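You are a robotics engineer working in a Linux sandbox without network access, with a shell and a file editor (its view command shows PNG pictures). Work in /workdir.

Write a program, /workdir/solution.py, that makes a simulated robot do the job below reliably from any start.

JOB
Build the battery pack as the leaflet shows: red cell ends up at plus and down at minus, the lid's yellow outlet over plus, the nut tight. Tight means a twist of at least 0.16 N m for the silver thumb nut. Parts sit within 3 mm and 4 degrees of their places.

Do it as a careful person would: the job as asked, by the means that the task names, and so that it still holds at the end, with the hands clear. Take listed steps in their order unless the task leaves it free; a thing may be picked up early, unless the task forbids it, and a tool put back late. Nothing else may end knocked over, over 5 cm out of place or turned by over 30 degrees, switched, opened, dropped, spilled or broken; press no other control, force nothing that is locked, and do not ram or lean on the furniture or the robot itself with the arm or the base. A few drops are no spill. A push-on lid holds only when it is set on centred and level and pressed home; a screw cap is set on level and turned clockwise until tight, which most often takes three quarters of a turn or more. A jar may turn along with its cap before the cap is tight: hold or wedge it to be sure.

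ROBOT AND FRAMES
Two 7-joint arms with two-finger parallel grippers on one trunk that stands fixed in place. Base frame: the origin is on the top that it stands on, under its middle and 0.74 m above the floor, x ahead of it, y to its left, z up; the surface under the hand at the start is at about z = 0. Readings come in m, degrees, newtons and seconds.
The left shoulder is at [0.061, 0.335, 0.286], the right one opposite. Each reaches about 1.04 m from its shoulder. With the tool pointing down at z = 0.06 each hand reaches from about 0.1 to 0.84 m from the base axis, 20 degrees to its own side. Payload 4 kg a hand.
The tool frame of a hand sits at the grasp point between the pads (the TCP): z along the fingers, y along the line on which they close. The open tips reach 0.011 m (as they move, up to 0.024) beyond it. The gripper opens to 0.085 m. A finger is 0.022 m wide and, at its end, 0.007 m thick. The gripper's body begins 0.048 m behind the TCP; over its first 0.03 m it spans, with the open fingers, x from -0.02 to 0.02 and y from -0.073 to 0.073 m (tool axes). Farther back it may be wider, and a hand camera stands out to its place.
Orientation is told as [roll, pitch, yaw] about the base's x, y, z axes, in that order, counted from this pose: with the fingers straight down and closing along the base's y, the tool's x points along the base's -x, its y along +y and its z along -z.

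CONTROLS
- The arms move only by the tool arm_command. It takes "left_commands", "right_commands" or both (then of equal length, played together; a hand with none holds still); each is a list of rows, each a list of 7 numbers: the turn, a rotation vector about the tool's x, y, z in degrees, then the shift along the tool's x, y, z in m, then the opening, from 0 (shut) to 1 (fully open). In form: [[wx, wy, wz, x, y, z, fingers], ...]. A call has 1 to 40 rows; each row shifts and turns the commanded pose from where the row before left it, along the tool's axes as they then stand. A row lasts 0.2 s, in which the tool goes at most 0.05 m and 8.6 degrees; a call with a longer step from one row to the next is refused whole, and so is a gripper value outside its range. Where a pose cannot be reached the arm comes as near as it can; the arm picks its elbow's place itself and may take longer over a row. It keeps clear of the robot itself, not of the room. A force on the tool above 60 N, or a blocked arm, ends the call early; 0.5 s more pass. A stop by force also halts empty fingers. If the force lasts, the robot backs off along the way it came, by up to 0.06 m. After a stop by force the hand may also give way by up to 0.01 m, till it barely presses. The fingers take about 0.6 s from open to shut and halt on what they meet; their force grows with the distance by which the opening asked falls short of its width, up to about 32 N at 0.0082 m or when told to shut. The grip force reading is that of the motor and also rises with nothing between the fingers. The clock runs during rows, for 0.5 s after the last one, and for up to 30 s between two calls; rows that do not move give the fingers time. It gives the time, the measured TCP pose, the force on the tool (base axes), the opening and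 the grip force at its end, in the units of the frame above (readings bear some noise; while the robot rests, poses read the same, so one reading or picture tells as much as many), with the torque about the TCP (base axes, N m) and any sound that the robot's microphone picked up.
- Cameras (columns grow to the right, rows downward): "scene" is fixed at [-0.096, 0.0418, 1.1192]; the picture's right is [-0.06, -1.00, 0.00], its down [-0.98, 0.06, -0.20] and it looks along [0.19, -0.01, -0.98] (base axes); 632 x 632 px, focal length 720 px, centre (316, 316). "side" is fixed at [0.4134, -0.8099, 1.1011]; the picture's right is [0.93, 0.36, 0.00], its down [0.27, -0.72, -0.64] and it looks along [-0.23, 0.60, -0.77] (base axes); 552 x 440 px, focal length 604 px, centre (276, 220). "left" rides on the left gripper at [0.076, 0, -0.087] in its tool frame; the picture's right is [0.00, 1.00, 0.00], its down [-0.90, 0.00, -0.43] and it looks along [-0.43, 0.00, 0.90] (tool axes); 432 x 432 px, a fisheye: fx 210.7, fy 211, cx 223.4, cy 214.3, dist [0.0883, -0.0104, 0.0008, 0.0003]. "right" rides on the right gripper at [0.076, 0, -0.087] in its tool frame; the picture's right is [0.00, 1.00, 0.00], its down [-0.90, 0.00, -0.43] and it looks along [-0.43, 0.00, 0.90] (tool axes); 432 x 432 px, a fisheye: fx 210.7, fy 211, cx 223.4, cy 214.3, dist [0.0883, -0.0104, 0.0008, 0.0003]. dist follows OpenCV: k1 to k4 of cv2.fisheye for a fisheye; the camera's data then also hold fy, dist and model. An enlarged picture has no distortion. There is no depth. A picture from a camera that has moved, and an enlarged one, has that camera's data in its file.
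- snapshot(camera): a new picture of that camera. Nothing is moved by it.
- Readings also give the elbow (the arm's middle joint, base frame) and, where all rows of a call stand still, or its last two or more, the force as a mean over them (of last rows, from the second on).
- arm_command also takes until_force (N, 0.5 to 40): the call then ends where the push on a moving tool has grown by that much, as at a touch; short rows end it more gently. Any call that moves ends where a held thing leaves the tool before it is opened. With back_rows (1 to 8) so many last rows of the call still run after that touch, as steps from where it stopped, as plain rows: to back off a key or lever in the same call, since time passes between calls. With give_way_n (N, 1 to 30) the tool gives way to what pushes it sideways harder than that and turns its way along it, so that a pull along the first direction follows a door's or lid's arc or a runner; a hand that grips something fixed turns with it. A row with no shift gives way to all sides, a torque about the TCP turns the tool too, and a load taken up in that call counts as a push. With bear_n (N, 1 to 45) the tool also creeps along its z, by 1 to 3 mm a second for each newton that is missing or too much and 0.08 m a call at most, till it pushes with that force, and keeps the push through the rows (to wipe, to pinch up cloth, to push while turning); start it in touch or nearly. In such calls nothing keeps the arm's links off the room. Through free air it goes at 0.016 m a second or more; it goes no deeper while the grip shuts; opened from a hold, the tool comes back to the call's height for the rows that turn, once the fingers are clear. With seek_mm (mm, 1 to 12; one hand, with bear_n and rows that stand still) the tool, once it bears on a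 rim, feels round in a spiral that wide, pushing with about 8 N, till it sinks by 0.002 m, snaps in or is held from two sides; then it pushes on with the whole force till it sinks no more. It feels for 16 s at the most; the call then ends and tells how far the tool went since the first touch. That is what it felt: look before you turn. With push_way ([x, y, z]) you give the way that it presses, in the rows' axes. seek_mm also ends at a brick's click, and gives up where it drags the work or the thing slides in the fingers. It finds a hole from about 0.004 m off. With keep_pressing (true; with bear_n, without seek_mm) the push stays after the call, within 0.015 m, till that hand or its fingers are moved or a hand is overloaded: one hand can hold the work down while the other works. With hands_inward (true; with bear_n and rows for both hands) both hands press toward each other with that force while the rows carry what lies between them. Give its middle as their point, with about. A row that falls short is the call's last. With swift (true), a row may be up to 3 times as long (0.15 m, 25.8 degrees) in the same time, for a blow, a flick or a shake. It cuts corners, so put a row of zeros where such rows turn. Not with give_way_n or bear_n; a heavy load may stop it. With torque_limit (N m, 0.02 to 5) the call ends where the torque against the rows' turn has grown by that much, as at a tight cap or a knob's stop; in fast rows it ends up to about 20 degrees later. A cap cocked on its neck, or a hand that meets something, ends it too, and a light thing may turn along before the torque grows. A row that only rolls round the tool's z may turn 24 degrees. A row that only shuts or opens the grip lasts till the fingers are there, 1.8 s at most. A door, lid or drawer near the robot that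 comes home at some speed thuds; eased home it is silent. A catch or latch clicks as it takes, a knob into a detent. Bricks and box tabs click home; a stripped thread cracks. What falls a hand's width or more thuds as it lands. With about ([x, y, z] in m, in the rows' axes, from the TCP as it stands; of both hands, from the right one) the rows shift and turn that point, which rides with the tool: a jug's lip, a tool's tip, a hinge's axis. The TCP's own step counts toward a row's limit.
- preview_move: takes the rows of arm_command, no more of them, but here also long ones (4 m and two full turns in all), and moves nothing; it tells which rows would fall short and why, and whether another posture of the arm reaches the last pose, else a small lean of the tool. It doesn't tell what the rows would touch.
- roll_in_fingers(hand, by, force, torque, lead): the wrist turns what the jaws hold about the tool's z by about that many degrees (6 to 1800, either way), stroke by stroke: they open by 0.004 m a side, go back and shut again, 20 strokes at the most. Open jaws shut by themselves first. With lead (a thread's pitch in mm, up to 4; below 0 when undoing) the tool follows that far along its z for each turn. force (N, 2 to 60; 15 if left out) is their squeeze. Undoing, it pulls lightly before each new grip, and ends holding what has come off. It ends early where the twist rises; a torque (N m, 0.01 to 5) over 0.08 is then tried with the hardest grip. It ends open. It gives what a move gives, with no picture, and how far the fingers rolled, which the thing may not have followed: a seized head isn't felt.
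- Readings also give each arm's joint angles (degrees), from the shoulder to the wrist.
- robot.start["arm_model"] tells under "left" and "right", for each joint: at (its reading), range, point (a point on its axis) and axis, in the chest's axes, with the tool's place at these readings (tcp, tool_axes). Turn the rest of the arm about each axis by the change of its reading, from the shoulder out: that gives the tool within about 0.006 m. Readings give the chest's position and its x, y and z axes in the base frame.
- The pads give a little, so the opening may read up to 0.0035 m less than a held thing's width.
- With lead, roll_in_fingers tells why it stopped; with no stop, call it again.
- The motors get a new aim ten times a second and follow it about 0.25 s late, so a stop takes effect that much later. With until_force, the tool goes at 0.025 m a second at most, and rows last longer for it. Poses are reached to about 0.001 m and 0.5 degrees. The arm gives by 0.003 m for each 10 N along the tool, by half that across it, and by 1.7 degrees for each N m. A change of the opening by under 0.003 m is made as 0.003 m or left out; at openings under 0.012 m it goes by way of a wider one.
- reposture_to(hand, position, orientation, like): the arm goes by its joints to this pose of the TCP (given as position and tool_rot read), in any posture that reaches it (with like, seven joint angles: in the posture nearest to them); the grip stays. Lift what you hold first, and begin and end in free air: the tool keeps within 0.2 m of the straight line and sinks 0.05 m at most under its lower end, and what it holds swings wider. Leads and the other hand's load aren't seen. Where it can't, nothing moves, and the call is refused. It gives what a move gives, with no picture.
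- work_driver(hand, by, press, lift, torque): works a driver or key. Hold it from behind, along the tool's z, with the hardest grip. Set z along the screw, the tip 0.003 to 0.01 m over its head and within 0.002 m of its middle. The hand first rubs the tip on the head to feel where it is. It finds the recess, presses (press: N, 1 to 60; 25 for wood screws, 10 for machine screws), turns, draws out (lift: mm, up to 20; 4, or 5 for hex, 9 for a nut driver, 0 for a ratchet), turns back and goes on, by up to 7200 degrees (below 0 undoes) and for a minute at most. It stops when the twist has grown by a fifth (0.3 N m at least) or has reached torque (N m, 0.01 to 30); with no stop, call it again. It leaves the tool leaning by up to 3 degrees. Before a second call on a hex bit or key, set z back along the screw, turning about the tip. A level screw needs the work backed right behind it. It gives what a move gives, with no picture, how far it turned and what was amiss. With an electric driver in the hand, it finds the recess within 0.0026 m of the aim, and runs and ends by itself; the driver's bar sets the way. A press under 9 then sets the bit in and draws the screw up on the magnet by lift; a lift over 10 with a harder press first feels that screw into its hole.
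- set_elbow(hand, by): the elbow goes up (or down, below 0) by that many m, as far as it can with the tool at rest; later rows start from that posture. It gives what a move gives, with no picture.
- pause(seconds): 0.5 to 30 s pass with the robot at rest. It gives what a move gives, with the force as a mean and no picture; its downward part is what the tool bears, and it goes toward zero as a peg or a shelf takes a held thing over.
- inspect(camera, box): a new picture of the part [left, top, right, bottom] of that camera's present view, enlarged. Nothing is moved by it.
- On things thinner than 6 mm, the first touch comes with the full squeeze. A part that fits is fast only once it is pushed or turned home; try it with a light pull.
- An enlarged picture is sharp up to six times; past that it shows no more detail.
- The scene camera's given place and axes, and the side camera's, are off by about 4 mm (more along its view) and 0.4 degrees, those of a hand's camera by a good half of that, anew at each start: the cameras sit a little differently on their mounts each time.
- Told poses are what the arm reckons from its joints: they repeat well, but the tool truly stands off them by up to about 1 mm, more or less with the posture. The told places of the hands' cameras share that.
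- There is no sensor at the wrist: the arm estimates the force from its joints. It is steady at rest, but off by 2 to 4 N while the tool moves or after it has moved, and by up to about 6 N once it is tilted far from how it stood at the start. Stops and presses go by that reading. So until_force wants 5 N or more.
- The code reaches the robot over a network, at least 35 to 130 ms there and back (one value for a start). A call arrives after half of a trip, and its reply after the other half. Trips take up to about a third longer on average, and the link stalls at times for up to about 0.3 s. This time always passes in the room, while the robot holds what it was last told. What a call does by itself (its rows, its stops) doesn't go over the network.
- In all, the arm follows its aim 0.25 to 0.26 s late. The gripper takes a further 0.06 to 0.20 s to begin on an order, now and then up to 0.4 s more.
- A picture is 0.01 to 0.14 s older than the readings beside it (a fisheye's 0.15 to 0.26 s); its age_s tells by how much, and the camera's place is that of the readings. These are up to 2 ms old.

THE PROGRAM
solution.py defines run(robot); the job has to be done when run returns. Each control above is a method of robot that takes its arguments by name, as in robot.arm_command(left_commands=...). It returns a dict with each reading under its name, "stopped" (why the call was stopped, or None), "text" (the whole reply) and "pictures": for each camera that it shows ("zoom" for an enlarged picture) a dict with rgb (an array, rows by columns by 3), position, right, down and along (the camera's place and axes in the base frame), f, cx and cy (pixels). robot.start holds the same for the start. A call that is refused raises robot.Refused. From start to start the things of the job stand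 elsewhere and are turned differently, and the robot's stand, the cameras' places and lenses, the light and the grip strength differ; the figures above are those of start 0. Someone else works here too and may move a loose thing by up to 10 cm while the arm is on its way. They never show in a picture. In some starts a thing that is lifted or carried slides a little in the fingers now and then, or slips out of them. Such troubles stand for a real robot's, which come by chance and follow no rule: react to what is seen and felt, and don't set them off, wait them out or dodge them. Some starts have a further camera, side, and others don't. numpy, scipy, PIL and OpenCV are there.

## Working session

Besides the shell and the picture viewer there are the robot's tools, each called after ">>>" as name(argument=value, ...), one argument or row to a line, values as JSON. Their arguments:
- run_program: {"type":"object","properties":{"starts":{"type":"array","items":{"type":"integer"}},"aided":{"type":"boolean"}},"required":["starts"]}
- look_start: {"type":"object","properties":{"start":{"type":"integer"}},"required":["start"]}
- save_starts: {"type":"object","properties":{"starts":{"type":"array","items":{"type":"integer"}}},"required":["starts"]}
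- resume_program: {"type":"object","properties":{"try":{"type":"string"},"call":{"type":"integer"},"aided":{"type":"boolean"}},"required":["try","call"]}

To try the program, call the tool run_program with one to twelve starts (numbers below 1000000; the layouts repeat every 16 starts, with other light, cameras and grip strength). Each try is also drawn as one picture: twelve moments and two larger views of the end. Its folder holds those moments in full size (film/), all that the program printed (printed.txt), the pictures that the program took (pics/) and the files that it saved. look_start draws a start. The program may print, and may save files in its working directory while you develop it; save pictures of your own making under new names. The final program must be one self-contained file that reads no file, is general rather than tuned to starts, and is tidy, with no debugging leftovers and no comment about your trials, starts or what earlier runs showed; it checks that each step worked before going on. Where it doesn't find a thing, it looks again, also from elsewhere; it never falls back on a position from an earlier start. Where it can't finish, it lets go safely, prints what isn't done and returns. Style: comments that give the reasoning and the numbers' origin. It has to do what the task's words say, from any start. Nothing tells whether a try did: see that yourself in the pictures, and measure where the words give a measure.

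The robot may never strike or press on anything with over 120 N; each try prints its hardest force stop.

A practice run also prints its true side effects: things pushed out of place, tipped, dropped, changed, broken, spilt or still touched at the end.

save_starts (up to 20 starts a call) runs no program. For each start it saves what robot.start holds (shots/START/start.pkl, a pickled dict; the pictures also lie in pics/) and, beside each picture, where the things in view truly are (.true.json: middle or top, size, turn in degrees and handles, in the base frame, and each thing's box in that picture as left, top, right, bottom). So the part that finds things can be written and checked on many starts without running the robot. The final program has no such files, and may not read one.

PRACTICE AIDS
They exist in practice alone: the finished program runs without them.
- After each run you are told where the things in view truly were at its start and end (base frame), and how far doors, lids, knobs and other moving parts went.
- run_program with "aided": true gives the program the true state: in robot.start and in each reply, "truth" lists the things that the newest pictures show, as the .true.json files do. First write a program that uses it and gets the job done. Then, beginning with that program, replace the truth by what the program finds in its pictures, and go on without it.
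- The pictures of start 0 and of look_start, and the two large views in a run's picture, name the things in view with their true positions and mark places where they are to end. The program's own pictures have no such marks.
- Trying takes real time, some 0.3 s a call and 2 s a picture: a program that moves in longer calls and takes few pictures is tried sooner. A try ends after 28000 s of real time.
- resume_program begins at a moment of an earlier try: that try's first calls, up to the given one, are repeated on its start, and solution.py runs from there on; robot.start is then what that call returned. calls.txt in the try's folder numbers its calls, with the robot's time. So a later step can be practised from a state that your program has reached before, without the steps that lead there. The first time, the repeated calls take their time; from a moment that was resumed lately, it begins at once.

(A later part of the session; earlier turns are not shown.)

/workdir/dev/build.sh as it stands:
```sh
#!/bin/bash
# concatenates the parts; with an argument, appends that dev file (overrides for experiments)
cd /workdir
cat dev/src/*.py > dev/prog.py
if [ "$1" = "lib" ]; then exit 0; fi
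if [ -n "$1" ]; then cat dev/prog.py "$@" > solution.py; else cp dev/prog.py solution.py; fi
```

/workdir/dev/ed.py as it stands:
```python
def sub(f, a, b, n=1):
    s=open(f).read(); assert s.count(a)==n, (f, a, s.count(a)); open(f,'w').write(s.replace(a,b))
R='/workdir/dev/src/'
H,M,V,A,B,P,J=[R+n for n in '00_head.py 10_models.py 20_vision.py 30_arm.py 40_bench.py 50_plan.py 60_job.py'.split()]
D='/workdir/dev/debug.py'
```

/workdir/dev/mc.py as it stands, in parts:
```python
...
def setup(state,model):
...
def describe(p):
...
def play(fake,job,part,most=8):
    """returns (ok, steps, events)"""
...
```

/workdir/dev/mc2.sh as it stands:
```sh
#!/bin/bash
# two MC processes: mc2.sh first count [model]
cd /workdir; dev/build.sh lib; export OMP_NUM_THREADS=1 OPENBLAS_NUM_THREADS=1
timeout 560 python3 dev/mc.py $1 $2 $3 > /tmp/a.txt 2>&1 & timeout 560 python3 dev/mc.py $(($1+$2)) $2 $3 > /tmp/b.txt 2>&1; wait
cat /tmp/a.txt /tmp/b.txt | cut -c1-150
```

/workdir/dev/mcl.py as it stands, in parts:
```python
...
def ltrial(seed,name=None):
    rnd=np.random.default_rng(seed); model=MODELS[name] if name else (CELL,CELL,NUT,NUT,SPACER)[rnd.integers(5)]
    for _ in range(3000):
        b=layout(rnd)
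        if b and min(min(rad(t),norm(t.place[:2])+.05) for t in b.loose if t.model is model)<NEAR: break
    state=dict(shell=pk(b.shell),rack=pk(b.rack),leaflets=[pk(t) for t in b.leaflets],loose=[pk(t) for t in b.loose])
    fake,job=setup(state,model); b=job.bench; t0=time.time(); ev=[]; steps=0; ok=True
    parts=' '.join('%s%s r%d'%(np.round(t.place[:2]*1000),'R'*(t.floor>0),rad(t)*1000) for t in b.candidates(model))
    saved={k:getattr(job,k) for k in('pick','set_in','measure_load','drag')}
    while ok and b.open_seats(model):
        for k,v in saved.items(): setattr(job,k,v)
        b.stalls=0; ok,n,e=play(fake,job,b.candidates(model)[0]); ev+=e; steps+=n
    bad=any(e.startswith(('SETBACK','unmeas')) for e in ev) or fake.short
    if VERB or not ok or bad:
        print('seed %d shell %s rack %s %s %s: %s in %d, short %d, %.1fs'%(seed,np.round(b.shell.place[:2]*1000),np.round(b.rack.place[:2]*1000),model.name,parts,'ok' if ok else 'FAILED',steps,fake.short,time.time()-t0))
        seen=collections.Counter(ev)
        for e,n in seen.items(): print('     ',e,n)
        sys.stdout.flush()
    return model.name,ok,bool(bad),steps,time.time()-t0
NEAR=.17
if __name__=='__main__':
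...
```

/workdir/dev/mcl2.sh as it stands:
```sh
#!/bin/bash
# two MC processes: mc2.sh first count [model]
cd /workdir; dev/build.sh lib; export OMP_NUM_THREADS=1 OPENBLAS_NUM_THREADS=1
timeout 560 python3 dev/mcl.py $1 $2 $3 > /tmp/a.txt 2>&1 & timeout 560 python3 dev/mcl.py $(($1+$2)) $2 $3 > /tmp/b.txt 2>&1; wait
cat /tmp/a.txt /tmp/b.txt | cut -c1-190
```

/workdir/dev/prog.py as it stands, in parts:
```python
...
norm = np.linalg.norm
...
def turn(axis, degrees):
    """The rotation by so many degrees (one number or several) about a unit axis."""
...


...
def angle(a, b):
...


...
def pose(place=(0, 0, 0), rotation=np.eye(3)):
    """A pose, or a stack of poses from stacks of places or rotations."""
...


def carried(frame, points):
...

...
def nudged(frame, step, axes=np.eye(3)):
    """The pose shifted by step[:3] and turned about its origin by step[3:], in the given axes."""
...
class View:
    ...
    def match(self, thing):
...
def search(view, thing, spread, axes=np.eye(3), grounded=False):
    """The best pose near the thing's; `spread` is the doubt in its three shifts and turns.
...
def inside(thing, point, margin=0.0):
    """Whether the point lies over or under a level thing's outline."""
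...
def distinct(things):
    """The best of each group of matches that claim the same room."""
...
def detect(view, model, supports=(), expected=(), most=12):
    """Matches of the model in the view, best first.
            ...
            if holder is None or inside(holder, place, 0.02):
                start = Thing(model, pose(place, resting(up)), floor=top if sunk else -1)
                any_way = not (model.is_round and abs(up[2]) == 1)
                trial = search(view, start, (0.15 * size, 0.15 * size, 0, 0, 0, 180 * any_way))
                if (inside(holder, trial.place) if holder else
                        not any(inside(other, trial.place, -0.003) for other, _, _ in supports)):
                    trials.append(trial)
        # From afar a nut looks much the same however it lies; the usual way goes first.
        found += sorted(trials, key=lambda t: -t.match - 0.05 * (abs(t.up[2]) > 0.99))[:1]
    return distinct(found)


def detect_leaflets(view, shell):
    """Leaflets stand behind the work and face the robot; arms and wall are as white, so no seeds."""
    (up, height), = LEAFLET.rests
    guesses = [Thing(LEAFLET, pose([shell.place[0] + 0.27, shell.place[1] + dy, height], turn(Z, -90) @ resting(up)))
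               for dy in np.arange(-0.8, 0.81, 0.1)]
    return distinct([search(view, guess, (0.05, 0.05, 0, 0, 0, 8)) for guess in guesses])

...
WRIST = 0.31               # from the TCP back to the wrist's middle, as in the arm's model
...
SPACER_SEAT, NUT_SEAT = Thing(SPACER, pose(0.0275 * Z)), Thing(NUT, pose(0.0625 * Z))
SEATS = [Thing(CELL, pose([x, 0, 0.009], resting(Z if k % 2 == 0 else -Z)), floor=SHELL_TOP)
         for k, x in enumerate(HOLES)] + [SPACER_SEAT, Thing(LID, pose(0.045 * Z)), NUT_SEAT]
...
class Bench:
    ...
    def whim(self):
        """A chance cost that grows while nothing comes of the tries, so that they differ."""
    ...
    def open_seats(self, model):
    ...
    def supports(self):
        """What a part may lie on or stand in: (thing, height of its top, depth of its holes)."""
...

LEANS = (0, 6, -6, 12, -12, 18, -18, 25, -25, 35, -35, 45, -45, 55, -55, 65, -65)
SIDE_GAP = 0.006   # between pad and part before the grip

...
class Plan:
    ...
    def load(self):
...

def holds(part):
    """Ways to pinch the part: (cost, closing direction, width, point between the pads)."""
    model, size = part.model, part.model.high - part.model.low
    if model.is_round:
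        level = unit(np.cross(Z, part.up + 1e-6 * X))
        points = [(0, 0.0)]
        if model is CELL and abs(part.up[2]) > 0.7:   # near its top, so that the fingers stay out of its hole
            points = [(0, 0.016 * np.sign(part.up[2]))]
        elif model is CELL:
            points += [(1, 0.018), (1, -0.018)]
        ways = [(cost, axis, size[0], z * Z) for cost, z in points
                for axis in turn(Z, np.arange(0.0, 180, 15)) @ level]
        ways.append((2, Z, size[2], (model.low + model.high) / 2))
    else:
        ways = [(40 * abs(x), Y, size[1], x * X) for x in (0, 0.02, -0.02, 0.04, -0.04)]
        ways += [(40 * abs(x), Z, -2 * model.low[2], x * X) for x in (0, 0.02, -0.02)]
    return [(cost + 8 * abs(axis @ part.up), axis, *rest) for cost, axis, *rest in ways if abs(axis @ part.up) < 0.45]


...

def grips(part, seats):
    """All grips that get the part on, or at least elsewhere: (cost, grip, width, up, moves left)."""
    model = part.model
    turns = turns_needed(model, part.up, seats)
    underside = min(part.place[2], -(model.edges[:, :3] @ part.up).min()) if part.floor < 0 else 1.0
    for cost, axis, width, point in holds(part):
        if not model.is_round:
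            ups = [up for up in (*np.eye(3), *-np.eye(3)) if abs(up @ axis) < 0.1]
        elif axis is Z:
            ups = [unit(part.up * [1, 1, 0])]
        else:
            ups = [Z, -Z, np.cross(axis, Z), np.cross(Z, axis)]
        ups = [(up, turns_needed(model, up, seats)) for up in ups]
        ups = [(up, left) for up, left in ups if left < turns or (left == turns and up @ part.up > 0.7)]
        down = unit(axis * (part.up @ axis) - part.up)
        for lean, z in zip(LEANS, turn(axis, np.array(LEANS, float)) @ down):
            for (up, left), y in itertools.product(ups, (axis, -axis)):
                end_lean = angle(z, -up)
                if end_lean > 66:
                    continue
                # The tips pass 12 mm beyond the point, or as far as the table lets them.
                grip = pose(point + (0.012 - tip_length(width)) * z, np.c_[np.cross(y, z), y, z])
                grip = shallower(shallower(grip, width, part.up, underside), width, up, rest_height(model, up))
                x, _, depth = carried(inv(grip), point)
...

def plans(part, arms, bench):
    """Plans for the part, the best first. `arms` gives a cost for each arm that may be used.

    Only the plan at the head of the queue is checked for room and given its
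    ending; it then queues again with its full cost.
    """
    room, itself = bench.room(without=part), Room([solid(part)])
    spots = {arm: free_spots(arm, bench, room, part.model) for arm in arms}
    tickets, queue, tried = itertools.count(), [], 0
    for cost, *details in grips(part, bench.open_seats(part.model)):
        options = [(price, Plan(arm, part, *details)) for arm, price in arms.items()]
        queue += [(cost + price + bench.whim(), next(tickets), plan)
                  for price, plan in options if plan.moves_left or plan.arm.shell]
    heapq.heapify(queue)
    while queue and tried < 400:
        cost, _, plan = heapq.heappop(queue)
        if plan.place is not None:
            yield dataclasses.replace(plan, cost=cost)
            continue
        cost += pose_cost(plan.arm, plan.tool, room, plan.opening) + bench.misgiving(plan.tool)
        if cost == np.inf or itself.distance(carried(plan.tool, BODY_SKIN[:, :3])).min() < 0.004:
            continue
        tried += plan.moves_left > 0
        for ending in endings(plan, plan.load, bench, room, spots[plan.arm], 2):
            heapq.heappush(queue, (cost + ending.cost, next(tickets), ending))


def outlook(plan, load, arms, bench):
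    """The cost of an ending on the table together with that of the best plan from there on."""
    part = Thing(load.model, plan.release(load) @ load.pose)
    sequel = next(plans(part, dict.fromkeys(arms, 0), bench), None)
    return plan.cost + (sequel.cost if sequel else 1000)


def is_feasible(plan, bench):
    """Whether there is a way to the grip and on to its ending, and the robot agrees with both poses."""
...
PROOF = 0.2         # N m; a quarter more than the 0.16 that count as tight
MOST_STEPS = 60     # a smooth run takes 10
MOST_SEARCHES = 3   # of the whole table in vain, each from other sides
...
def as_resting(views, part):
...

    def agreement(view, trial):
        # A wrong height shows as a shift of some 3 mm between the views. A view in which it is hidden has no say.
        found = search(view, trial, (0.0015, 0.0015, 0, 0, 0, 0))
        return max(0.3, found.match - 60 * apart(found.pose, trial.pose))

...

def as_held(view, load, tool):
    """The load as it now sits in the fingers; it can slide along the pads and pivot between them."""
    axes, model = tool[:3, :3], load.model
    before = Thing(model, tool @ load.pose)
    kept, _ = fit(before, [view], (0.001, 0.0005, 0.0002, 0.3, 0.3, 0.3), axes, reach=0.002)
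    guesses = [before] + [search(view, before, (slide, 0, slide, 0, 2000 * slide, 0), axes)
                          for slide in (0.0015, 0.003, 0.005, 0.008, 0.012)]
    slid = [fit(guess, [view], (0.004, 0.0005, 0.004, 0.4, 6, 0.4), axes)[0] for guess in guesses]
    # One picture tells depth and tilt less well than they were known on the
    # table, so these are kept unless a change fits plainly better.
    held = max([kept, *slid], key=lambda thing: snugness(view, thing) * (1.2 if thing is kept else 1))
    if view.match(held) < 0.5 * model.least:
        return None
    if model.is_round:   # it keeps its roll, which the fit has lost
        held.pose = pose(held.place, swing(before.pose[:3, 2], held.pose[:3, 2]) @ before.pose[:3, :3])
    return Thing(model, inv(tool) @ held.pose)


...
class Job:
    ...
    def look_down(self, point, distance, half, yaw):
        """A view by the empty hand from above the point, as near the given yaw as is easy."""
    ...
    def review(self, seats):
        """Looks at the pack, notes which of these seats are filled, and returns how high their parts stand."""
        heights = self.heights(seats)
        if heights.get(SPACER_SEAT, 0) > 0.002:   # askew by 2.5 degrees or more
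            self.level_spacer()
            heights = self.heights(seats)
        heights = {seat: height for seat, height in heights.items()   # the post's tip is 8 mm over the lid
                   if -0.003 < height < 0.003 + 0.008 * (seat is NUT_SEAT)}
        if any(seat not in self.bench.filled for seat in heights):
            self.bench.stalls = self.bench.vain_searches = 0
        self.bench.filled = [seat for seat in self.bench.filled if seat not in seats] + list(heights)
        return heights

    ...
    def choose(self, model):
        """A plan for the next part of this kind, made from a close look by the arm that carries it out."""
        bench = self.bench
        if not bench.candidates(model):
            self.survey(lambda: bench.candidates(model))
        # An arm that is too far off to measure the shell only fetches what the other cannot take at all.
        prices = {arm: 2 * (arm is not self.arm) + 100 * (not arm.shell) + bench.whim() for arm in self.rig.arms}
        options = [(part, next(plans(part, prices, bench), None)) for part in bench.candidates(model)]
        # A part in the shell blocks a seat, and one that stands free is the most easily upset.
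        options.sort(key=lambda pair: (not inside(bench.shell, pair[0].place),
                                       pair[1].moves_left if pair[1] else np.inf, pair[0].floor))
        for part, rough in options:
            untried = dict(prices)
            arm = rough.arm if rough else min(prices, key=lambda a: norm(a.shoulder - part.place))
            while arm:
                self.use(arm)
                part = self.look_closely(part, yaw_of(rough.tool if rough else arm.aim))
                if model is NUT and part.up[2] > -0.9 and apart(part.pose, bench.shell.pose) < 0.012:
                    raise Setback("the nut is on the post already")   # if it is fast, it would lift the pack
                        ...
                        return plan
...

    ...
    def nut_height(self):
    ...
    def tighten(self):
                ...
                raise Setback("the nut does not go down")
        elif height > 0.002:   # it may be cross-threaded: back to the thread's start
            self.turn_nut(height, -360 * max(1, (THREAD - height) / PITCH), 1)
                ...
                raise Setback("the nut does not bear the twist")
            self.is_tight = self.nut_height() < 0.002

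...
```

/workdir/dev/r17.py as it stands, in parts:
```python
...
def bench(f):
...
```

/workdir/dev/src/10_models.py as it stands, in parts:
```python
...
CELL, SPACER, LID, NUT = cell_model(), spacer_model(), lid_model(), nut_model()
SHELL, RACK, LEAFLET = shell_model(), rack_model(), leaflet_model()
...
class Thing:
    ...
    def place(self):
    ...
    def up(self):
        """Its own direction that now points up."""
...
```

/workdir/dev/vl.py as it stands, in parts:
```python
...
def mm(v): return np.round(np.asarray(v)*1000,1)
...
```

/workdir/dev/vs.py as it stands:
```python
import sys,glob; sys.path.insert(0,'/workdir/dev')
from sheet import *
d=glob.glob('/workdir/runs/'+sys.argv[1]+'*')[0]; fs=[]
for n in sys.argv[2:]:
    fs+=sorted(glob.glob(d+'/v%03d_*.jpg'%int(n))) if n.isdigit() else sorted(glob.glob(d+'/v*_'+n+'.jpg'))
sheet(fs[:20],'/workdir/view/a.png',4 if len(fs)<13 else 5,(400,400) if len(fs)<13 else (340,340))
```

```bash
cd /workdir && python3 - <<'E'
import sys; sys.path.insert(0,'dev')
from ed import *
s=open(J).read(); a=s.index('\n    def agreement(view, trial):'); b=s.index('\n\ndef as_held')
s=s[:a]+'''    # A wrong way matches by 0.4 or less in one view; where all do, it is hidden in that one.
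    return max([part, *trials], key=lambda trial: max(0.45, min(view.match(trial) for view in views)))
'''+s[b:]
open(J,'w').write(s)
sub(J,'''        elif height > 0.002:   # it may be cross-threaded''','''        elif height > TOLERANCE:   # it may be cross-threaded''')
sub(J,"self.is_tight = self.nut_height() < 0.002","self.is_tight = self.nut_height() < TOLERANCE")
sub(J,"if -0.003 < height < 0.003 + 0.008 * (seat is NUT_SEAT)}","if -TOLERANCE < height < TOLERANCE + 0.008 * (seat is NUT_SEAT)}")
sub(J,'''MOST_STEPS = 60 ''','''TOLERANCE = 0.003   # of a part's place, as the job gives it; heights are seen to about 1.5 mm
MOST_STEPS = 60 ''')
E
dev/build.sh lib; python3 dev/r20.py refined
```

```text
020_start11 v45 tilt 0 got 0 [ 2.4 -1.4  0. ] m0.92
033_start22 v69 tilt 45 got 0 [-0.4 -4.  -2. ] m0.78
045_start3 v80 none
045_start3 v111 none
045_start3 v129 none
045_start3 v145 none
refined 136 median [-0.03  0.31  0.05  0.  ] mad [0.34 0.41 0.02 0.  ] min [ -1.53  -3.96  -1.99 -45.  ] max [2.43 1.17 0.62 3.  ]
```

```bash
cd /workdir && python3 - <<'E'
import sys; sys.path.insert(0,'dev')
from ed import *
sub(P,'''LEANS = (0, 6, -6, 12, -12, 18, -18, 25, -25, 35, -35, 45, -45, 55, -55, 65, -65)
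''','''# The grips that are tried, as (leans, step of the yaw): the usual ones, and those for a cramped place.
COARSE = (0, 6, -6, 12, -12, 18, -18, 25, -25, 35, -35, 45, -45, 55, -55, 65, -65), 15
FINE = np.arange(-64, 65, 4), 5
''')
sub(P,"def holds(part):","def holds(part, yaw_step):")
sub(P,"np.arange(0.0, 180, 15)","np.arange(0.0, 180, yaw_step)")
sub(P,"def grips(part, seats):","def grips(part, seats, leans, yaw_step):")
sub(P,"in holds(part):","in holds(part, yaw_step):")
sub(P,"zip(LEANS, turn(axis, np.array(LEANS, float)) @ down)","zip(leans, turn(axis, np.array(leans, float)) @ down)")
sub(P,'''def plans(part, arms, bench):
    """Plans for the part, the best first. `arms` gives a cost for each arm that may be used.
''','''def plans(part, arms, bench):
    """Plans for the part, the best first. `arms` gives a cost for each arm that may be used.

    An arm that is too far off to measure the shell only fetches what the other cannot take at all.
    """
    for is_calibrated, choice in itertools.product((True, False), (COARSE, FINE)):
        fellows = {arm: price for arm, price in arms.items() if bool(arm.shell) == is_calibrated}
        if fellows:
            yield from ranked(part, fellows, bench, choice)


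def ranked(part, arms, bench, choice):
    """The plans that this choice of grips gives, the best first.
''')
sub(P,"grips(part, bench.open_seats(part.model)):","grips(part, bench.open_seats(part.model), *choice):")
sub(P,"next(plans(part, dict.fromkeys(arms, 0), bench), None)","next(ranked(part, dict.fromkeys(arms, 0), bench, COARSE), None)")
sub(J,'''        # An arm that is too far off to measure the shell only fetches what the other cannot take at all.
        prices = {arm: 2 * (arm is not self.arm) + 100 * (not arm.shell) + bench.whim() for arm in self.rig.arms}
''','''        prices = {arm: 2 * (arm is not self.arm) + bench.whim() for arm in self.rig.arms}
''')
E
dev/build.sh lib; cat > dev/r11.py <<'E'
import sys; sys.path.insert(0,'/workdir/dev')
import mc
from mc import *
run,call=sys.argv[1],int(sys.argv[2])
state=pickle.load(open(f'runs/{run}/state_{call}.pkl','rb')); mc.START=pickle.load(open(f'runs/{run}/start0.pkl','rb'))
fake,job=setup(state,NUT); b=job.bench
arm=job.rig.arms[0]
job.arm=arm; arm.camera.look=lambda f,h:0
for roll,d in ((36.1,0),(30,-.001),(33,.001),(39,-.002),(42,.002)):
    part=Thing(NUT,pose([.1704+d,-.3432,.0105],turn(Z,roll))); b.loose=[part]; job.look_down(part.place,.1,.085,0); t=time.time()
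    L=list(itertools.islice(plans(part,{arm:0},b),30)); print(roll,d,len(L),'%.1fs'%(time.time()-t))
    for p in L[:8:2]: print('   %.1f'%p.cost,describe(p), bool(is_feasible(p,b)), '%.3f'%norm(carried(p.tool,-WRIST*Z)-arm.shoulder))
E
python3 dev/r11.py 046_start9 298
```

```text
36.1 0 4 0.7s
   44.1 right left=1 yaw -124 lean 36 -> [ 329. -610.   10.] yaw 120 lean 36 True 0.259
   44.7 right left=1 yaw -119 lean 36 -> [ 329. -610.   10.] yaw 120 lean 36 True 0.253
30 -0.001 6 0.8s
   43.4 right left=1 yaw -120 lean 35 -> [ 329. -610.   10.] yaw 120 lean 35 True 0.249
   44.1 right left=1 yaw -125 lean 36 -> [ 329. -610.   10.] yaw 120 lean 36 True 0.260
   44.6 right left=1 yaw -120 lean 36 -> [ 329. -610.   10.] yaw 120 lean 36 True 0.253
33 0.001 6 0.8s
   44.0 right left=1 yaw -117 lean 35 -> [ 329. -610.   10.] yaw 120 lean 35 True 0.247
   44.0 right left=1 yaw -122 lean 36 -> [ 329. -610.   10.] yaw 120 lean 36 True 0.258
   45.1 right left=1 yaw -117 lean 36 -> [ 329. -610.   10.] yaw 120 lean 36 True 0.251
39 -0.002 6 0.7s
   44.4 right left=1 yaw -126 lean 35 -> [ 329. -610.   10.] yaw 120 lean 35 True 0.256
   44.2 right left=1 yaw -126 lean 36 -> [ 329. -610.   10.] yaw 120 lean 36 True 0.260
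   44.7 right left=1 yaw -121 lean 36 -> [ 329. -610.   10.] yaw 120 lean 36 True 0.254
42 0.002 6 0.8s
   42.6 right left=1 yaw -123 lean 35 -> [ 329. -610.   10.] yaw 120 lean 35 True 0.255
   43.9 right left=1 yaw -123 lean 36 -> [ 329. -610.   10.] yaw 120 lean 36 True 0.260
   44.6 right left=1 yaw -118 lean 36 -> [ 329. -610.   10.] yaw 120 lean 36 True 0.253
```

```bash
cd /workdir && sed -i 's/    if VERB or not ok or bad:\n        print(.seed %d shell/XX/' dev/mcl.py && python3 - <<'E'
s=open('/workdir/dev/mcl.py').read()
s=s.replace("bad=any(e.startswith(('SETBACK','unmeas')) for e in ev) or fake.short","bad=any(e.startswith(('SETBACK','unmeas')) or e.split()[0] in [a.side for a in job.rig.arms if not a.shell] for e in ev) or fake.short")
open('/workdir/dev/mcl.py','w').write(s)
E
dev/mcl2.sh 1000 40 nut
```

```text
nut 40 failed 0 with setbacks 0 steps [ 0  7 33] mean time 10.3
nut 40 failed 0 with setbacks 0 steps [ 0  5 35] mean time 11.3
```

```bash
cd /workdir && sed -i 's/^NEAR=.17/import os; NEAR=float(os.environ.get("NEAR",.17))/' dev/mcl.py && NEAR=.12 dev/mcl2.sh 1100 36 nut
```

```text
seed 1100 shell [ 199. -480.] rack [ 294. -267.] nut [ 134. -396.] r99: ok in 3, short 0, 21.2s
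      drag [-13. -48.   0.] 1
      SETBACK the nut could not be taken where it lay 1
      right left=1 yaw 60 lean 35 -> [ 259. -680.   10.] yaw 120 lean 35 1
      right left=0 yaw 149 lean 0 -> [ 199. -480.  103.] yaw -150 lean 0 1
nut 36 failed 0 with setbacks 1 steps [ 0  0 35  1] mean time 12.2
nut 36 failed 0 with setbacks 0 steps [ 0  0 36] mean time 12.1
```

```bash
cd /workdir && cat > dev/r23.py <<'E'
import sys; sys.path.insert(0,'/workdir/dev')
import mc
from mc import *
run,call='046_start9',298
state=pickle.load(open(f'runs/{run}/state_{call}.pkl','rb')); mc.START=pickle.load(open(f'runs/{run}/start0.pkl','rb'))
for seed in range(int(sys.argv[1]),int(sys.argv[1])+14):
    rnd=np.random.default_rng(seed); fake,job=setup(state,NUT); b=job.bench; s=float(sys.argv[2])
    b.rack.pose=nudged(b.rack.pose,rnd.normal(0,[s,s,0,0,0,2]))
    part=Thing(NUT,pose(np.array([.1704,-.3432,.0105])+rnd.normal(0,[s,s,0]),turn(Z,rnd.random()*360))); b.loose=[part]
    ok,n,ev=play(fake,job,part); print(seed,np.round(part.place[:2]*1000),np.round(b.rack.place[:2]*1000),ok,n,' | '.join(e[:34] for e in ev[:-1]),flush=True)
E
export OMP_NUM_THREADS=1 OPENBLAS_NUM_THREADS=1; python3 dev/r23.py 0 .003 > /tmp/a.txt & python3 dev/r23.py 100 .012 > /tmp/b.txt; wait; cat /tmp/a.txt /tmp/b.txt | cut -c1-200
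```

```text
0 [ 174. -340.] [ 243. -203.] True 2 right left=1 yaw -123 lean 32 -> [
1 [ 169. -341.] [ 244. -200.] True 2 right left=1 yaw -125 lean 35 -> [
2 [ 169. -341.] [ 243. -204.] True 2 right left=1 yaw -123 lean 35 -> [
3 [ 164. -344.] [ 249. -210.] True 2 right left=1 yaw -124 lean 35 -> [
4 [ 169. -343.] [ 241. -203.] True 2 right left=1 yaw -119 lean 35 -> [
5 [ 169. -346.] [ 240. -206.] True 2 right left=1 yaw -120 lean 35 -> [
6 [ 172. -339.] [ 246. -197.] True 2 right left=1 yaw -129 lean 35 -> [
7 [ 171. -339.] [ 243. -201.] True 2 right left=1 yaw -117 lean 35 -> [
8 [ 168. -341.] [ 237. -206.] True 2 right left=1 yaw -128 lean 35 -> [
9 [ 172. -342.] [ 240. -201.] True 2 right left=1 yaw -123 lean 36 -> [
10 [ 173. -341.] [ 239. -204.] True 2 right left=1 yaw -121 lean 35 -> [
11 [ 172. -343.] [ 243. -198.] True 2 right left=1 yaw -121 lean 35 -> [
12 [ 169. -347.] [ 243. -199.] True 2 right left=1 yaw -121 lean 36 -> [
13 [ 176. -343.] [ 248. -211.] True 2 right left=1 yaw -125 lean 35 -> [
100 [ 179. -335.] [ 229. -199.] True 2 right left=1 yaw -127 lean 35 -> [
101 [ 191. -330.] [ 233. -227.] True 2 right left=1 yaw -129 lean 35 -> [
102 [ 170. -329.] [ 250. -176.] True 2 right left=1 yaw -138 lean 35 -> [
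103 [ 162. -350.] [ 256. -217.] True 2 right left=1 yaw -127 lean 36 -> [
104 [ 197. -347.] [ 249. -195.] True 2 right left=1 yaw -108 lean 35 -> [
105 [ 171. -333.] [ 242. -187.] True 2 right left=1 yaw -122 lean 35 -> [
106 [ 184. -347.] [ 253. -198.] True 2 right left=1 yaw -120 lean 32 -> [
107 [ 163. -324.] [ 247. -225.] True 2 right left=1 yaw -141 lean 35 -> [
108 [ 147. -346.] [ 278. -201.] True 2 right left=1 yaw -167 lean 32 -> [
109 [ 168. -344.] [ 253. -189.] True 2 right left=1 yaw -120 lean 35 -> [
110 [ 177. -329.] [ 246. -200.] True 2 right left=1 yaw -125 lean 35 -> [
111 [ 176. -334.] [ 239. -212.] True 2 right left=1 yaw -124 lean 35 -> [
112 [ 159. -341.] [ 227. -191.] True 2 right left=1 yaw -130 lean 35 -> [
113 [ 200. -337.] [ 262. -196.] True 2 right left=1 yaw -120 lean 35 -> [
```

```bash
cd /workdir && grep -nE "DROPPED|STEP|SETBACK|refined|note v" runs/046_start14/log.txt | awk '/DROPPED lid/{f=1} f' | head -30 | cut -c1-200
```

```text
95:[492.7 c293 r256] SETBACK DROPPED lid
97:[507.9 c302 r268]  note v49 l0.53(234,-630,6) n0.98(274,-567,10) complete
98:[507.9 c302 r268] STEP filled [0, 1, 2, 3, 4] loose l0.53(234,-630,6) n0.98(274,-567,10)
99:[517.6 c306 r272]  note v50 n0.92(275,-568,10) 
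100:[521.7 c309 r275]  note v51 l0.56(235,-629,7) n0.94(275,-568,10) complete
101:[529.8 c312 r278]  note v52 n0.95(275,-568,10) 
102:[541.8 c315 r283]  note v53 n0.91(275,-568,10) 
103:[541.8 c315 r283] SETBACK no lid is where one seemed to be
105:[556.0 c323 r291]  note v55 n0.98(274,-567,10) 
106:[556.0 c324 r295]  note v56 l0.52(269,-356,14) n0.98(274,-567,10) complete
107:[556.0 c324 r295] STEP filled [0, 1, 2, 3, 4] loose l0.52(269,-356,14) n0.98(274,-567,10)
108:[566.7 c328 r298]  note v57  
109:[571.1 c331 r301]  note v58  
110:[577.2 c334 r303]  note v59 l0.53(271,-320,14) complete
111:[588.2 c337 r307]  note v60  
112:[588.2 c337 r307] SETBACK no lid is where one seemed to be
114:[603.7 c346 r314]  note v62 n0.98(274,-567,10) 
115:[603.7 c347 r319]  note v63 n0.98(274,-567,10) 
116:[603.7 c348 r322]  note v64 n0.88(288,-567,10) 
117:[603.7 c349 r327]  note v65 n0.91(289,-568,10) 
118:[621.0 c354 r333]  note v66  
119:[627.7 c357 r337]  note v67 n0.97(274,-568,10) 
120:[634.3 c360 r340]  note v68 n0.92(275,-568,10) 
121:[639.2 c363 r343]  note v69 n0.95(274,-567,10) 
122:[650.2 c368 r349]  note v70  
123:[656.4 c371 r353]  note v71 l0.51(367,-124,14) complete
124:[656.4 c371 r353] STEP filled [0, 1, 2, 3, 4] loose n0.95(274,-567,10) l0.51(367,-124,14)
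125:[661.8 c374 r357]  note v72  
126:[665.2 c377 r360]  note v73  
127:[676.3 c381 r366]  note v74  
```

```bash
cd /workdir && python3 dev/vs.py 046_start14 48 49 50 51 52 53 55 56 57 59 64 71; python3 - <<'E'
import sys; sys.path.insert(0,'/workdir/dev')
from vl import *
v=load('046_start14',50); print([q for q in v.d['truth'] if 'lid' in q['name'] or 'shell' in q['name']])
E
```

```text
[{'name': 'black contact lid', 'centre': [0.234, -0.631, 0.017], 'size': [0.113, 0.028, 0.022], 'yaw': -98.0, 'tilt': 32, 'foot_top_z': [0.0, 0.034]}, {'name': 'white pack shell', 'centre': [0.199, -0.58, 0.049], 'size': [0.113, 0.028, 0.09], 'yaw': -90.0, 'tilt': 0, 'foot_top_z': [0.004, 0.094]}]
```

View /workdir/view/a.png

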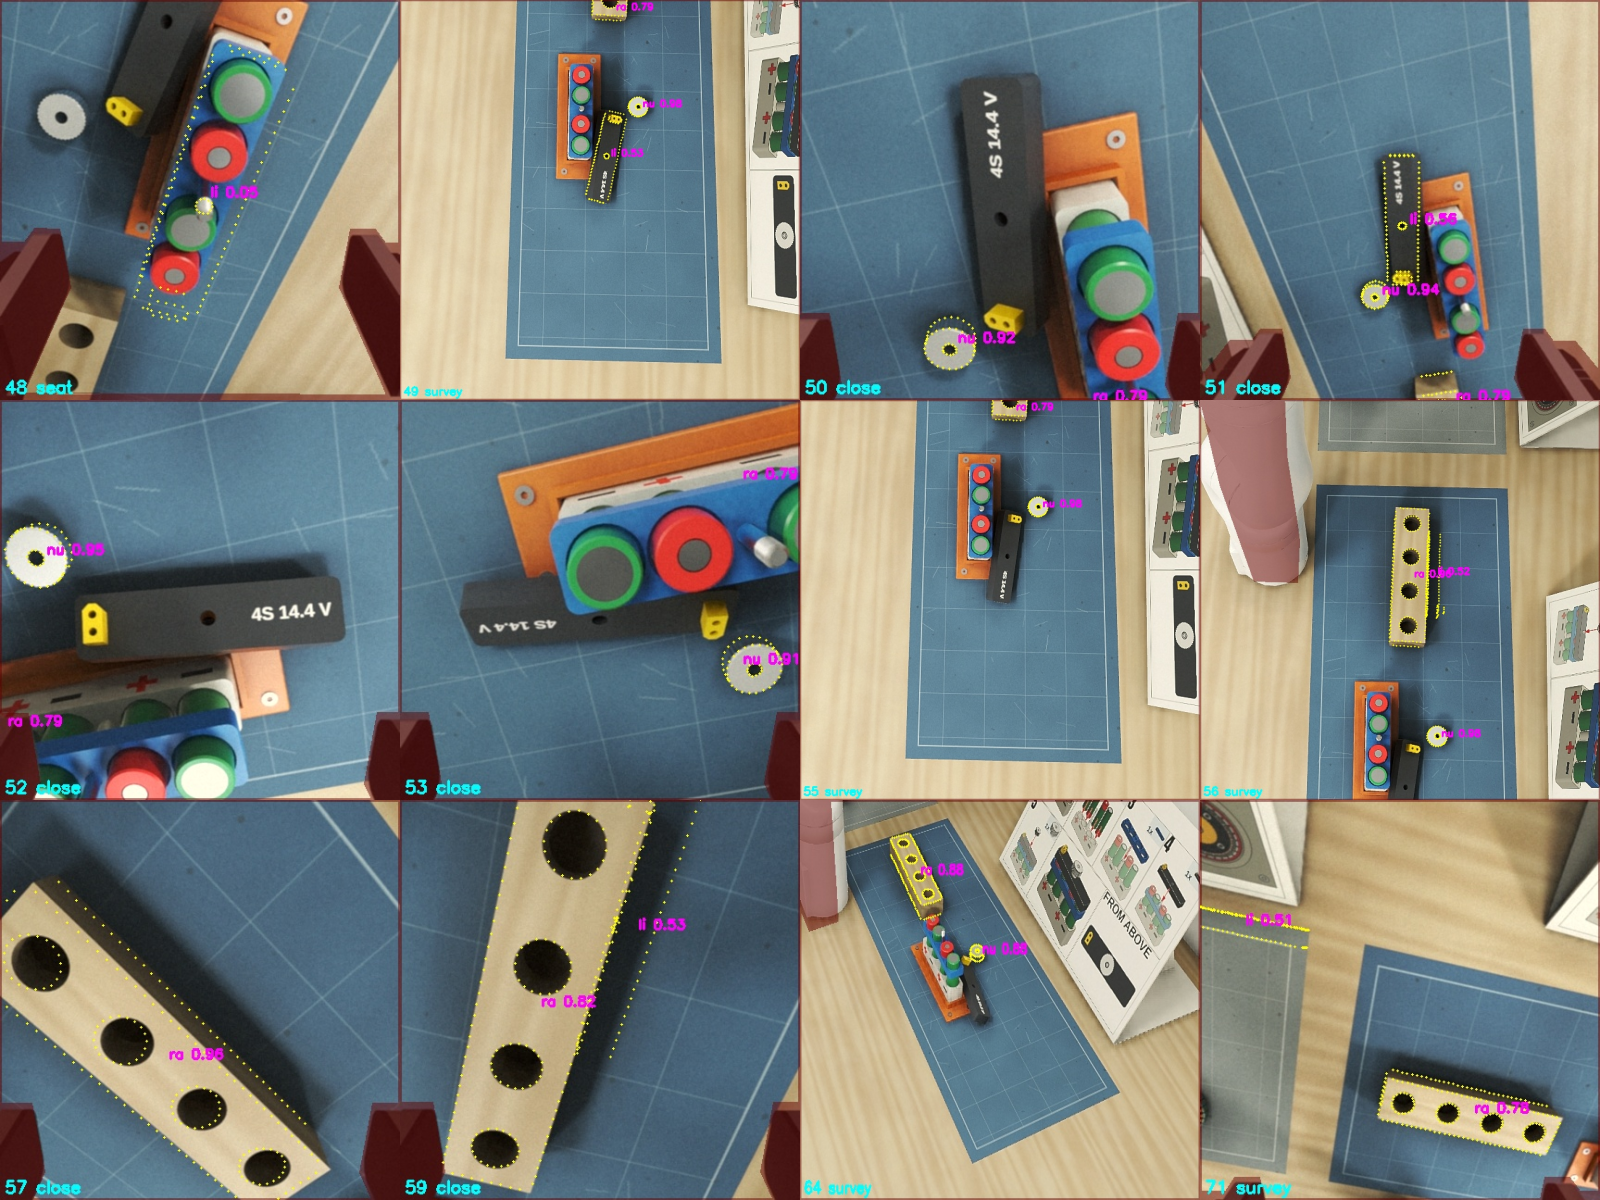

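```bash
cd /workdir && cat > dev/r24.py <<'E'
import sys,os,collections; sys.path.insert(0,'/workdir/dev')
from r17 import *
for n in (49,50,51,52,53,55,56,57,59,64,65,67,68,69):
    f=glob.glob('runs/046_start14')[0]+'/v%03d.pkl'%n; v=load(f); b=bench(f); b.filled=SEATS[:5]; t0=time.time()
    c=detect(v,LID,b.supports(),[v.focus],most=5); s='v%d %.1fs'%(n,time.time()-t0)
    for t in c[:3]:
        if t.match<.2: continue
        p=search(v,t,(0.004,0.004,0,20,20,8),grounded=True)
        s+='\n     %s %.2f tilt %.0f -> %s %.2f tilt %.0f %s'%(mm(t.place),t.match,angle(t.up,Z),mm(p.place),p.match,angle(p.up,Z),'TRUE'*int(norm(t.place[:2]-[.234,-.631])<.02))
    print(s)
E
python3 dev/r24.py
```

```text
v49 1.0s
     [ 234.4 -630.7    7. ] 0.53 tilt 0 -> [ 232.1 -630.4   13.8] 0.75 tilt 28 TRUE
     [ 456.6 -706.1    7. ] 0.44 tilt 0 -> [ 457.1 -706.2   13.1] 0.62 tilt 14 
     [ 439.3 -557.5   14. ] 0.41 tilt 90 -> [ 435.9 -558.1   16.4] 0.49 tilt 79 
v50 0.6s
     [ 234.8 -629.8    7. ] 0.46 tilt 0 -> [ 232.1 -630.1   12.9] 0.70 tilt 28 TRUE
v51 1.1s
     [ 235.1 -629.5    7. ] 0.56 tilt 0 -> [ 233.1 -630.9   12.8] 0.68 tilt 22 TRUE
     [ 451.9 -568.7   11.5] 0.20 tilt 175 -> [ 444.9 -572.3   18.4] 0.26 tilt 148 
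v52 0.4s
     [ 234.3 -631.5    7. ] 0.47 tilt 0 -> [ 233.  -631.2   14.5] 0.73 tilt 26 TRUE
v53 0.6s
     [ 236.8 -631.     7. ] 0.28 tilt 0 -> [ 231.8 -630.9   14.5] 0.40 tilt 30 TRUE
v55 1.0s
     [ 238.4 -630.5    7. ] 0.52 tilt 0 -> [ 231.3 -631.3   19.5] 0.73 tilt 31 TRUE
     [ 456.7 -705.9    7. ] 0.45 tilt 0 -> [ 456.7 -706.1   12.9] 0.59 tilt 16 
     [ 439.4 -557.5   14. ] 0.41 tilt 90 -> [ 435.2 -557.9   19.3] 0.50 tilt 78 
v56 1.2s
     [ 266.4 -366.8   44. ] 0.51 tilt 90 -> [ 268.  -356.3   26.7] 0.64 tilt 85 
     [ 238.5 -630.5    7. ] 0.49 tilt 0 -> [ 232.1 -630.6   15.2] 0.63 tilt 29 TRUE
     [ 119.4 -149.8   56.5] 0.42 tilt 90 -> [ 121.  -149.4   56.8] 0.43 tilt 88 
v57 0.7s
     [ 276.3 -350.9   14. ] 0.46 tilt 90 -> [ 274.9 -351.4   16.6] 0.65 tilt 101 
v59 0.6s
     [ 265.8 -319.    44. ] 0.34 tilt 90 -> [ 270.3 -315.3   18.2] 0.67 tilt 94 
v64 0.9s
     [ 538.9 -503.6   14. ] 0.42 tilt 90 -> [ 529.4 -507.4   27.9] 0.49 tilt 86 
     [ 492.4 -692.8   11.5] 0.34 tilt 175 -> [ 488.3 -698.7   17. ] 0.40 tilt 158 
     [ 251.2 -625.6    7. ] 0.34 tilt 0 -> [ 245.7 -631.2   13.9] 0.48 tilt 31 TRUE
v65 1.0s
     [ 542.2 -481.1   14. ] 0.45 tilt 90 -> [ 542.3 -481.2   14.5] 0.47 tilt 88 
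     [ 251.4 -625.7    7. ] 0.34 tilt 0 -> [ 248.7 -628.9   10.8] 0.42 tilt 17 TRUE
     [ 195.4 -127.1   11.5] 0.26 tilt 175 -> [ 195.6 -128.2   12.9] 0.28 tilt 174 
v67 0.9s
     [ 232.6 -633.     7. ] 0.51 tilt 0 -> [ 234.4 -631.1   18.7] 0.56 tilt 19 TRUE
     [ 435.9 -562.3   14. ] 0.44 tilt 90 -> [ 432.4 -562.4   18.8] 0.58 tilt 81 
     [ 274.6 -352.4   14. ] 0.34 tilt 90 -> [ 273.9 -351.9   18.5] 0.52 tilt 70 
v68 0.7s
     [ 237.3 -630.5    7. ] 0.35 tilt 0 -> [ 234.8 -630.9   12.4] 0.39 tilt 16 TRUE
v69 0.9s
     [ 233.5 -629.8    7. ] 0.65 tilt 0 -> [ 233.1 -630.3   13.8] 0.73 tilt 16 TRUE
     [ 436.1 -561.4   14. ] 0.43 tilt 90 -> [ 431.6 -564.3   34.2] 0.54 tilt 84 
     [ 455.  -748.4    7. ] 0.43 tilt 0 -> [ 454.  -755.6   12. ] 0.54 tilt 13 
```

```bash
cd /workdir && python3 - <<'E'
import sys; sys.path.insert(0,'dev')
from ed import *
sub(V,'''        found += sorted(trials, key=lambda t: -t.match - 0.05 * (abs(t.up[2]) > 0.99))[:1]
    return distinct(found)
''','''        found += sorted(trials, key=lambda t: -t.match - 0.05 * (abs(t.up[2]) > 0.99))[:1]
    found = distinct(found)
    for thing in found:
        if not model.is_round and any(holder.model is SHELL and inside(holder, thing.place, 0.04)
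                                      for holder, _, _ in supports):   # a bar may lie aslant on the holder's rim
            aslant = search(view, thing, (0.004, 0.004, 0, 20, 20, 8), grounded=True)
            if aslant.match > thing.match + 0.1:
                thing.pose, thing.match = aslant.pose, aslant.match
    return sorted(found, key=lambda thing: -thing.match)
''')
E
cat > dev/res2.py <<'E'
RESUME=('046_start14',302)
MOST_STEPS=12
def _no_tighten(s): s.is_tight = True
Job.tighten = _no_tighten
E
dev/build.sh dev/debug.py dev/res2.py; tail -3 runs/046_start14/calls.txt | cut -c1-200; head -3 runs/046_start14/calls.txt | cut -c1-200
```

```text
1476 2929.7 s inspect
1477 2938.8 s reposture_to
1478 2940.1 s arm_command
1 0.1 s inspect
2 2.6 s reposture_to
3 4.6 s reposture_to
```

>>> resume_program(
  try="046_start14",
  call=302,
  aided=true,
)

```text
start 14: the program ran to its end; ended at 632 s after 69 calls; force stops 0; side effects: none; picture: runs/047_start14/film.png
truly, at the start (base frame, m): green cell middle [0.298, -0.371, 0.035], turned -147.0 degrees; green cell middle [0.242, -0.295, 0.041], turned 88.0 degrees; green cell middle [0.311, -0.5, 0.035], turned -155.0 degrees; green cell middle [0.237, -0.433, 0.041], turned 88.0 degrees; blue cell spacer middle [0.069, -0.738, 0.006], turned -113.0 degrees; black contact lid middle [0.325, -0.704, 0.011], turned -73.0 degrees; silver thumb nut middle [0.275, -0.569, 0.008], turned -132.0 degrees; leaflet middle [0.488, 0.04, 0.133], turned -90.0 degrees; leaflet middle [0.509, -0.596, 0.133], turned -92.0 degrees; white pack shell middle [0.199, -0.58, 0.049], turned -90.0 degrees; wooden cell rack middle [0.24, -0.364, 0.015], turned -92.0 degrees
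truly, at the end (base frame, m): green cell middle [0.199, -0.537, 0.043], turned 134.0 degrees; green cell middle [0.199, -0.562, 0.043], turned -98.0 degrees; green cell middle [0.199, -0.597, 0.043], turned 151.0 degrees; green cell middle [0.199, -0.622, 0.043], turned 31.0 degrees; blue cell spacer middle [0.085, -0.712, 0.006], turned -95.0 degrees; black contact lid middle [0.199, -0.58, 0.083], turned -90.0 degrees; silver thumb nut middle [0.199, -0.58, 0.099], turned 103.0 degrees; leaflet middle [0.488, 0.04, 0.133], turned -90.0 degrees; wound stator middle [0.179, -0.07, 0.016], turned -90.0 degrees; ball bearing middle [0.274, 0.36, 0.024], turned -90.0 degrees; spring clamp middle [0.481, 0.589, 0.013], turned 125.0 degrees; gold shaft nut middle [0.274, 0.31, 0.028], turned 90.0 degrees; bearing peg board middle [0.274, 0.31, 0.013], turned -90.0 degrees; wooden cell rack middle [0.24, -0.364, 0.015], turned -92.0 degrees; ball bearing middle [0.274, 0.26, 0.024], turned -90.0 degrees
The pack is built and the nut is tight.
```

```bash
cd /workdir && cut -c1-190 runs/047_start14/log.txt | head -40; ls runs/047_start14/*.jpg | head; python3 dev/vs.py 047_start14 1 2 3 4 5 6 7 8
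```

```text
[507.9 c302 r116] STEP filled [0, 1, 2, 3, 4] loose l0.53(234,-630,6) n0.98(274,-567,10)
[517.0 c306 r119]  note v1 n0.95(274,-568,10) 
[521.2 c309 r121]  note v2 l0.79(324,-703,7) n0.96(275,-568,10) complete
[529.0 c312 r124]  note v3 l0.67(324,-703,7) complete
[529.0 c312 r124]  refined v3 lid m0.67 [ 324.9 -703.4    7.1] up[0. 0. 1.] b107.9 | true [0.325, -0.704, 0.011] tilt 0 yaw -72.0
[529.0 c314 r124] PLAN right lid left=0 pick yaw 108 lean 0 tw -17 z 25.1 -> [ 199.2 -579.7   79. ] yaw 90 lean 0 tw -29
[547.8 c324 r128]  picked w 0.028 N 38.5 q [-52.8  31.1   2.8  98.9  -1.5  50.1 -16. ]
[551.6 c327 r130]  held v5 lid m0.52 d[ 0.2  0.2 -0.1] turn[-0.  -0.5  0. ] [ 152.8 -561.   115.1] | true [0.153, -0.561, 0.119] tilt 0 yaw -90.0
[554.4 c330 r132]   stop: row 5 (right hand): the force 's line, as far alon [0.1998, -0.5798, 0.0972] F [-1.2, 0.8, 2.2] T [-0.15, -0.39, 0.02] w 0.028
[556.9 c330 r132]  set_in True off [ 0.4 -0.3 -0.2]
[563.6 c336 r134]  seat v6 lid h=0.0 m0.74 | true [0.2, -0.58, 0.083] tilt 0 yaw -90.0
[563.6 c336 r134] STEP filled [0, 1, 2, 3, 4, 5] loose n0.96(275,-568,10)
[569.3 c339 r136]  note v7 n0.98(274,-568,10) complete
[579.3 c342 r138]  refined v7 nut m0.98 [ 274.9 -568.6   10.6] up[0. 0. 1.] b-14.6 | true [0.275, -0.569, 0.008] tilt 0 yaw -132.0
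[579.3 c344 r139] PLAN right nut left=0 pick yaw 165 lean 0 tw 33 z 28.2 -> [ 199.2 -579.7  102.5] yaw 180 lean 0 tw 61
[602.3 c354 r144]  picked w 0.0248 N 38.3 q [-48.2  16.6  -0.3 124.    0.5  39.2  32.8]
[605.8 c357 r146]  held v10 nut m0.89 d[-0.6  0.3 -0.1] turn[-0.1 -0.1  0. ] [ 179.2 -533.6  118. ] | true [0.179, -0.533, 0.116] tilt 1 yaw -105.0
[608.7 c360 r148]   stop: row 3 (right hand): the force 's line, as far alon [0.1994, -0.5798, 0.1191] F [-0.2, 1.7, 1.3] T [-0.1, -0.14, 0.07] w 0.0239
[610.4 c360 r148]  set_in True off [-0.  -0.5 -1. ]
[623.3 c367 r154]  seat v11 nut h=5.4 m0.91 | true [0.199, -0.58, 0.099] tilt 0 yaw 103.0
[623.3 c367 r154] STEP filled [0, 1, 2, 3, 4, 5, 6] loose 
[631.7 c371 r156] END
runs/047_start14/v001_close.jpg
runs/047_start14/v002_close.jpg
runs/047_start14/v003_close.jpg
runs/047_start14/v005_held.jpg
runs/047_start14/v006_seat.jpg
runs/047_start14/v007_close.jpg
runs/047_start14/v010_held.jpg
runs/047_start14/v011_seat.jpg
```

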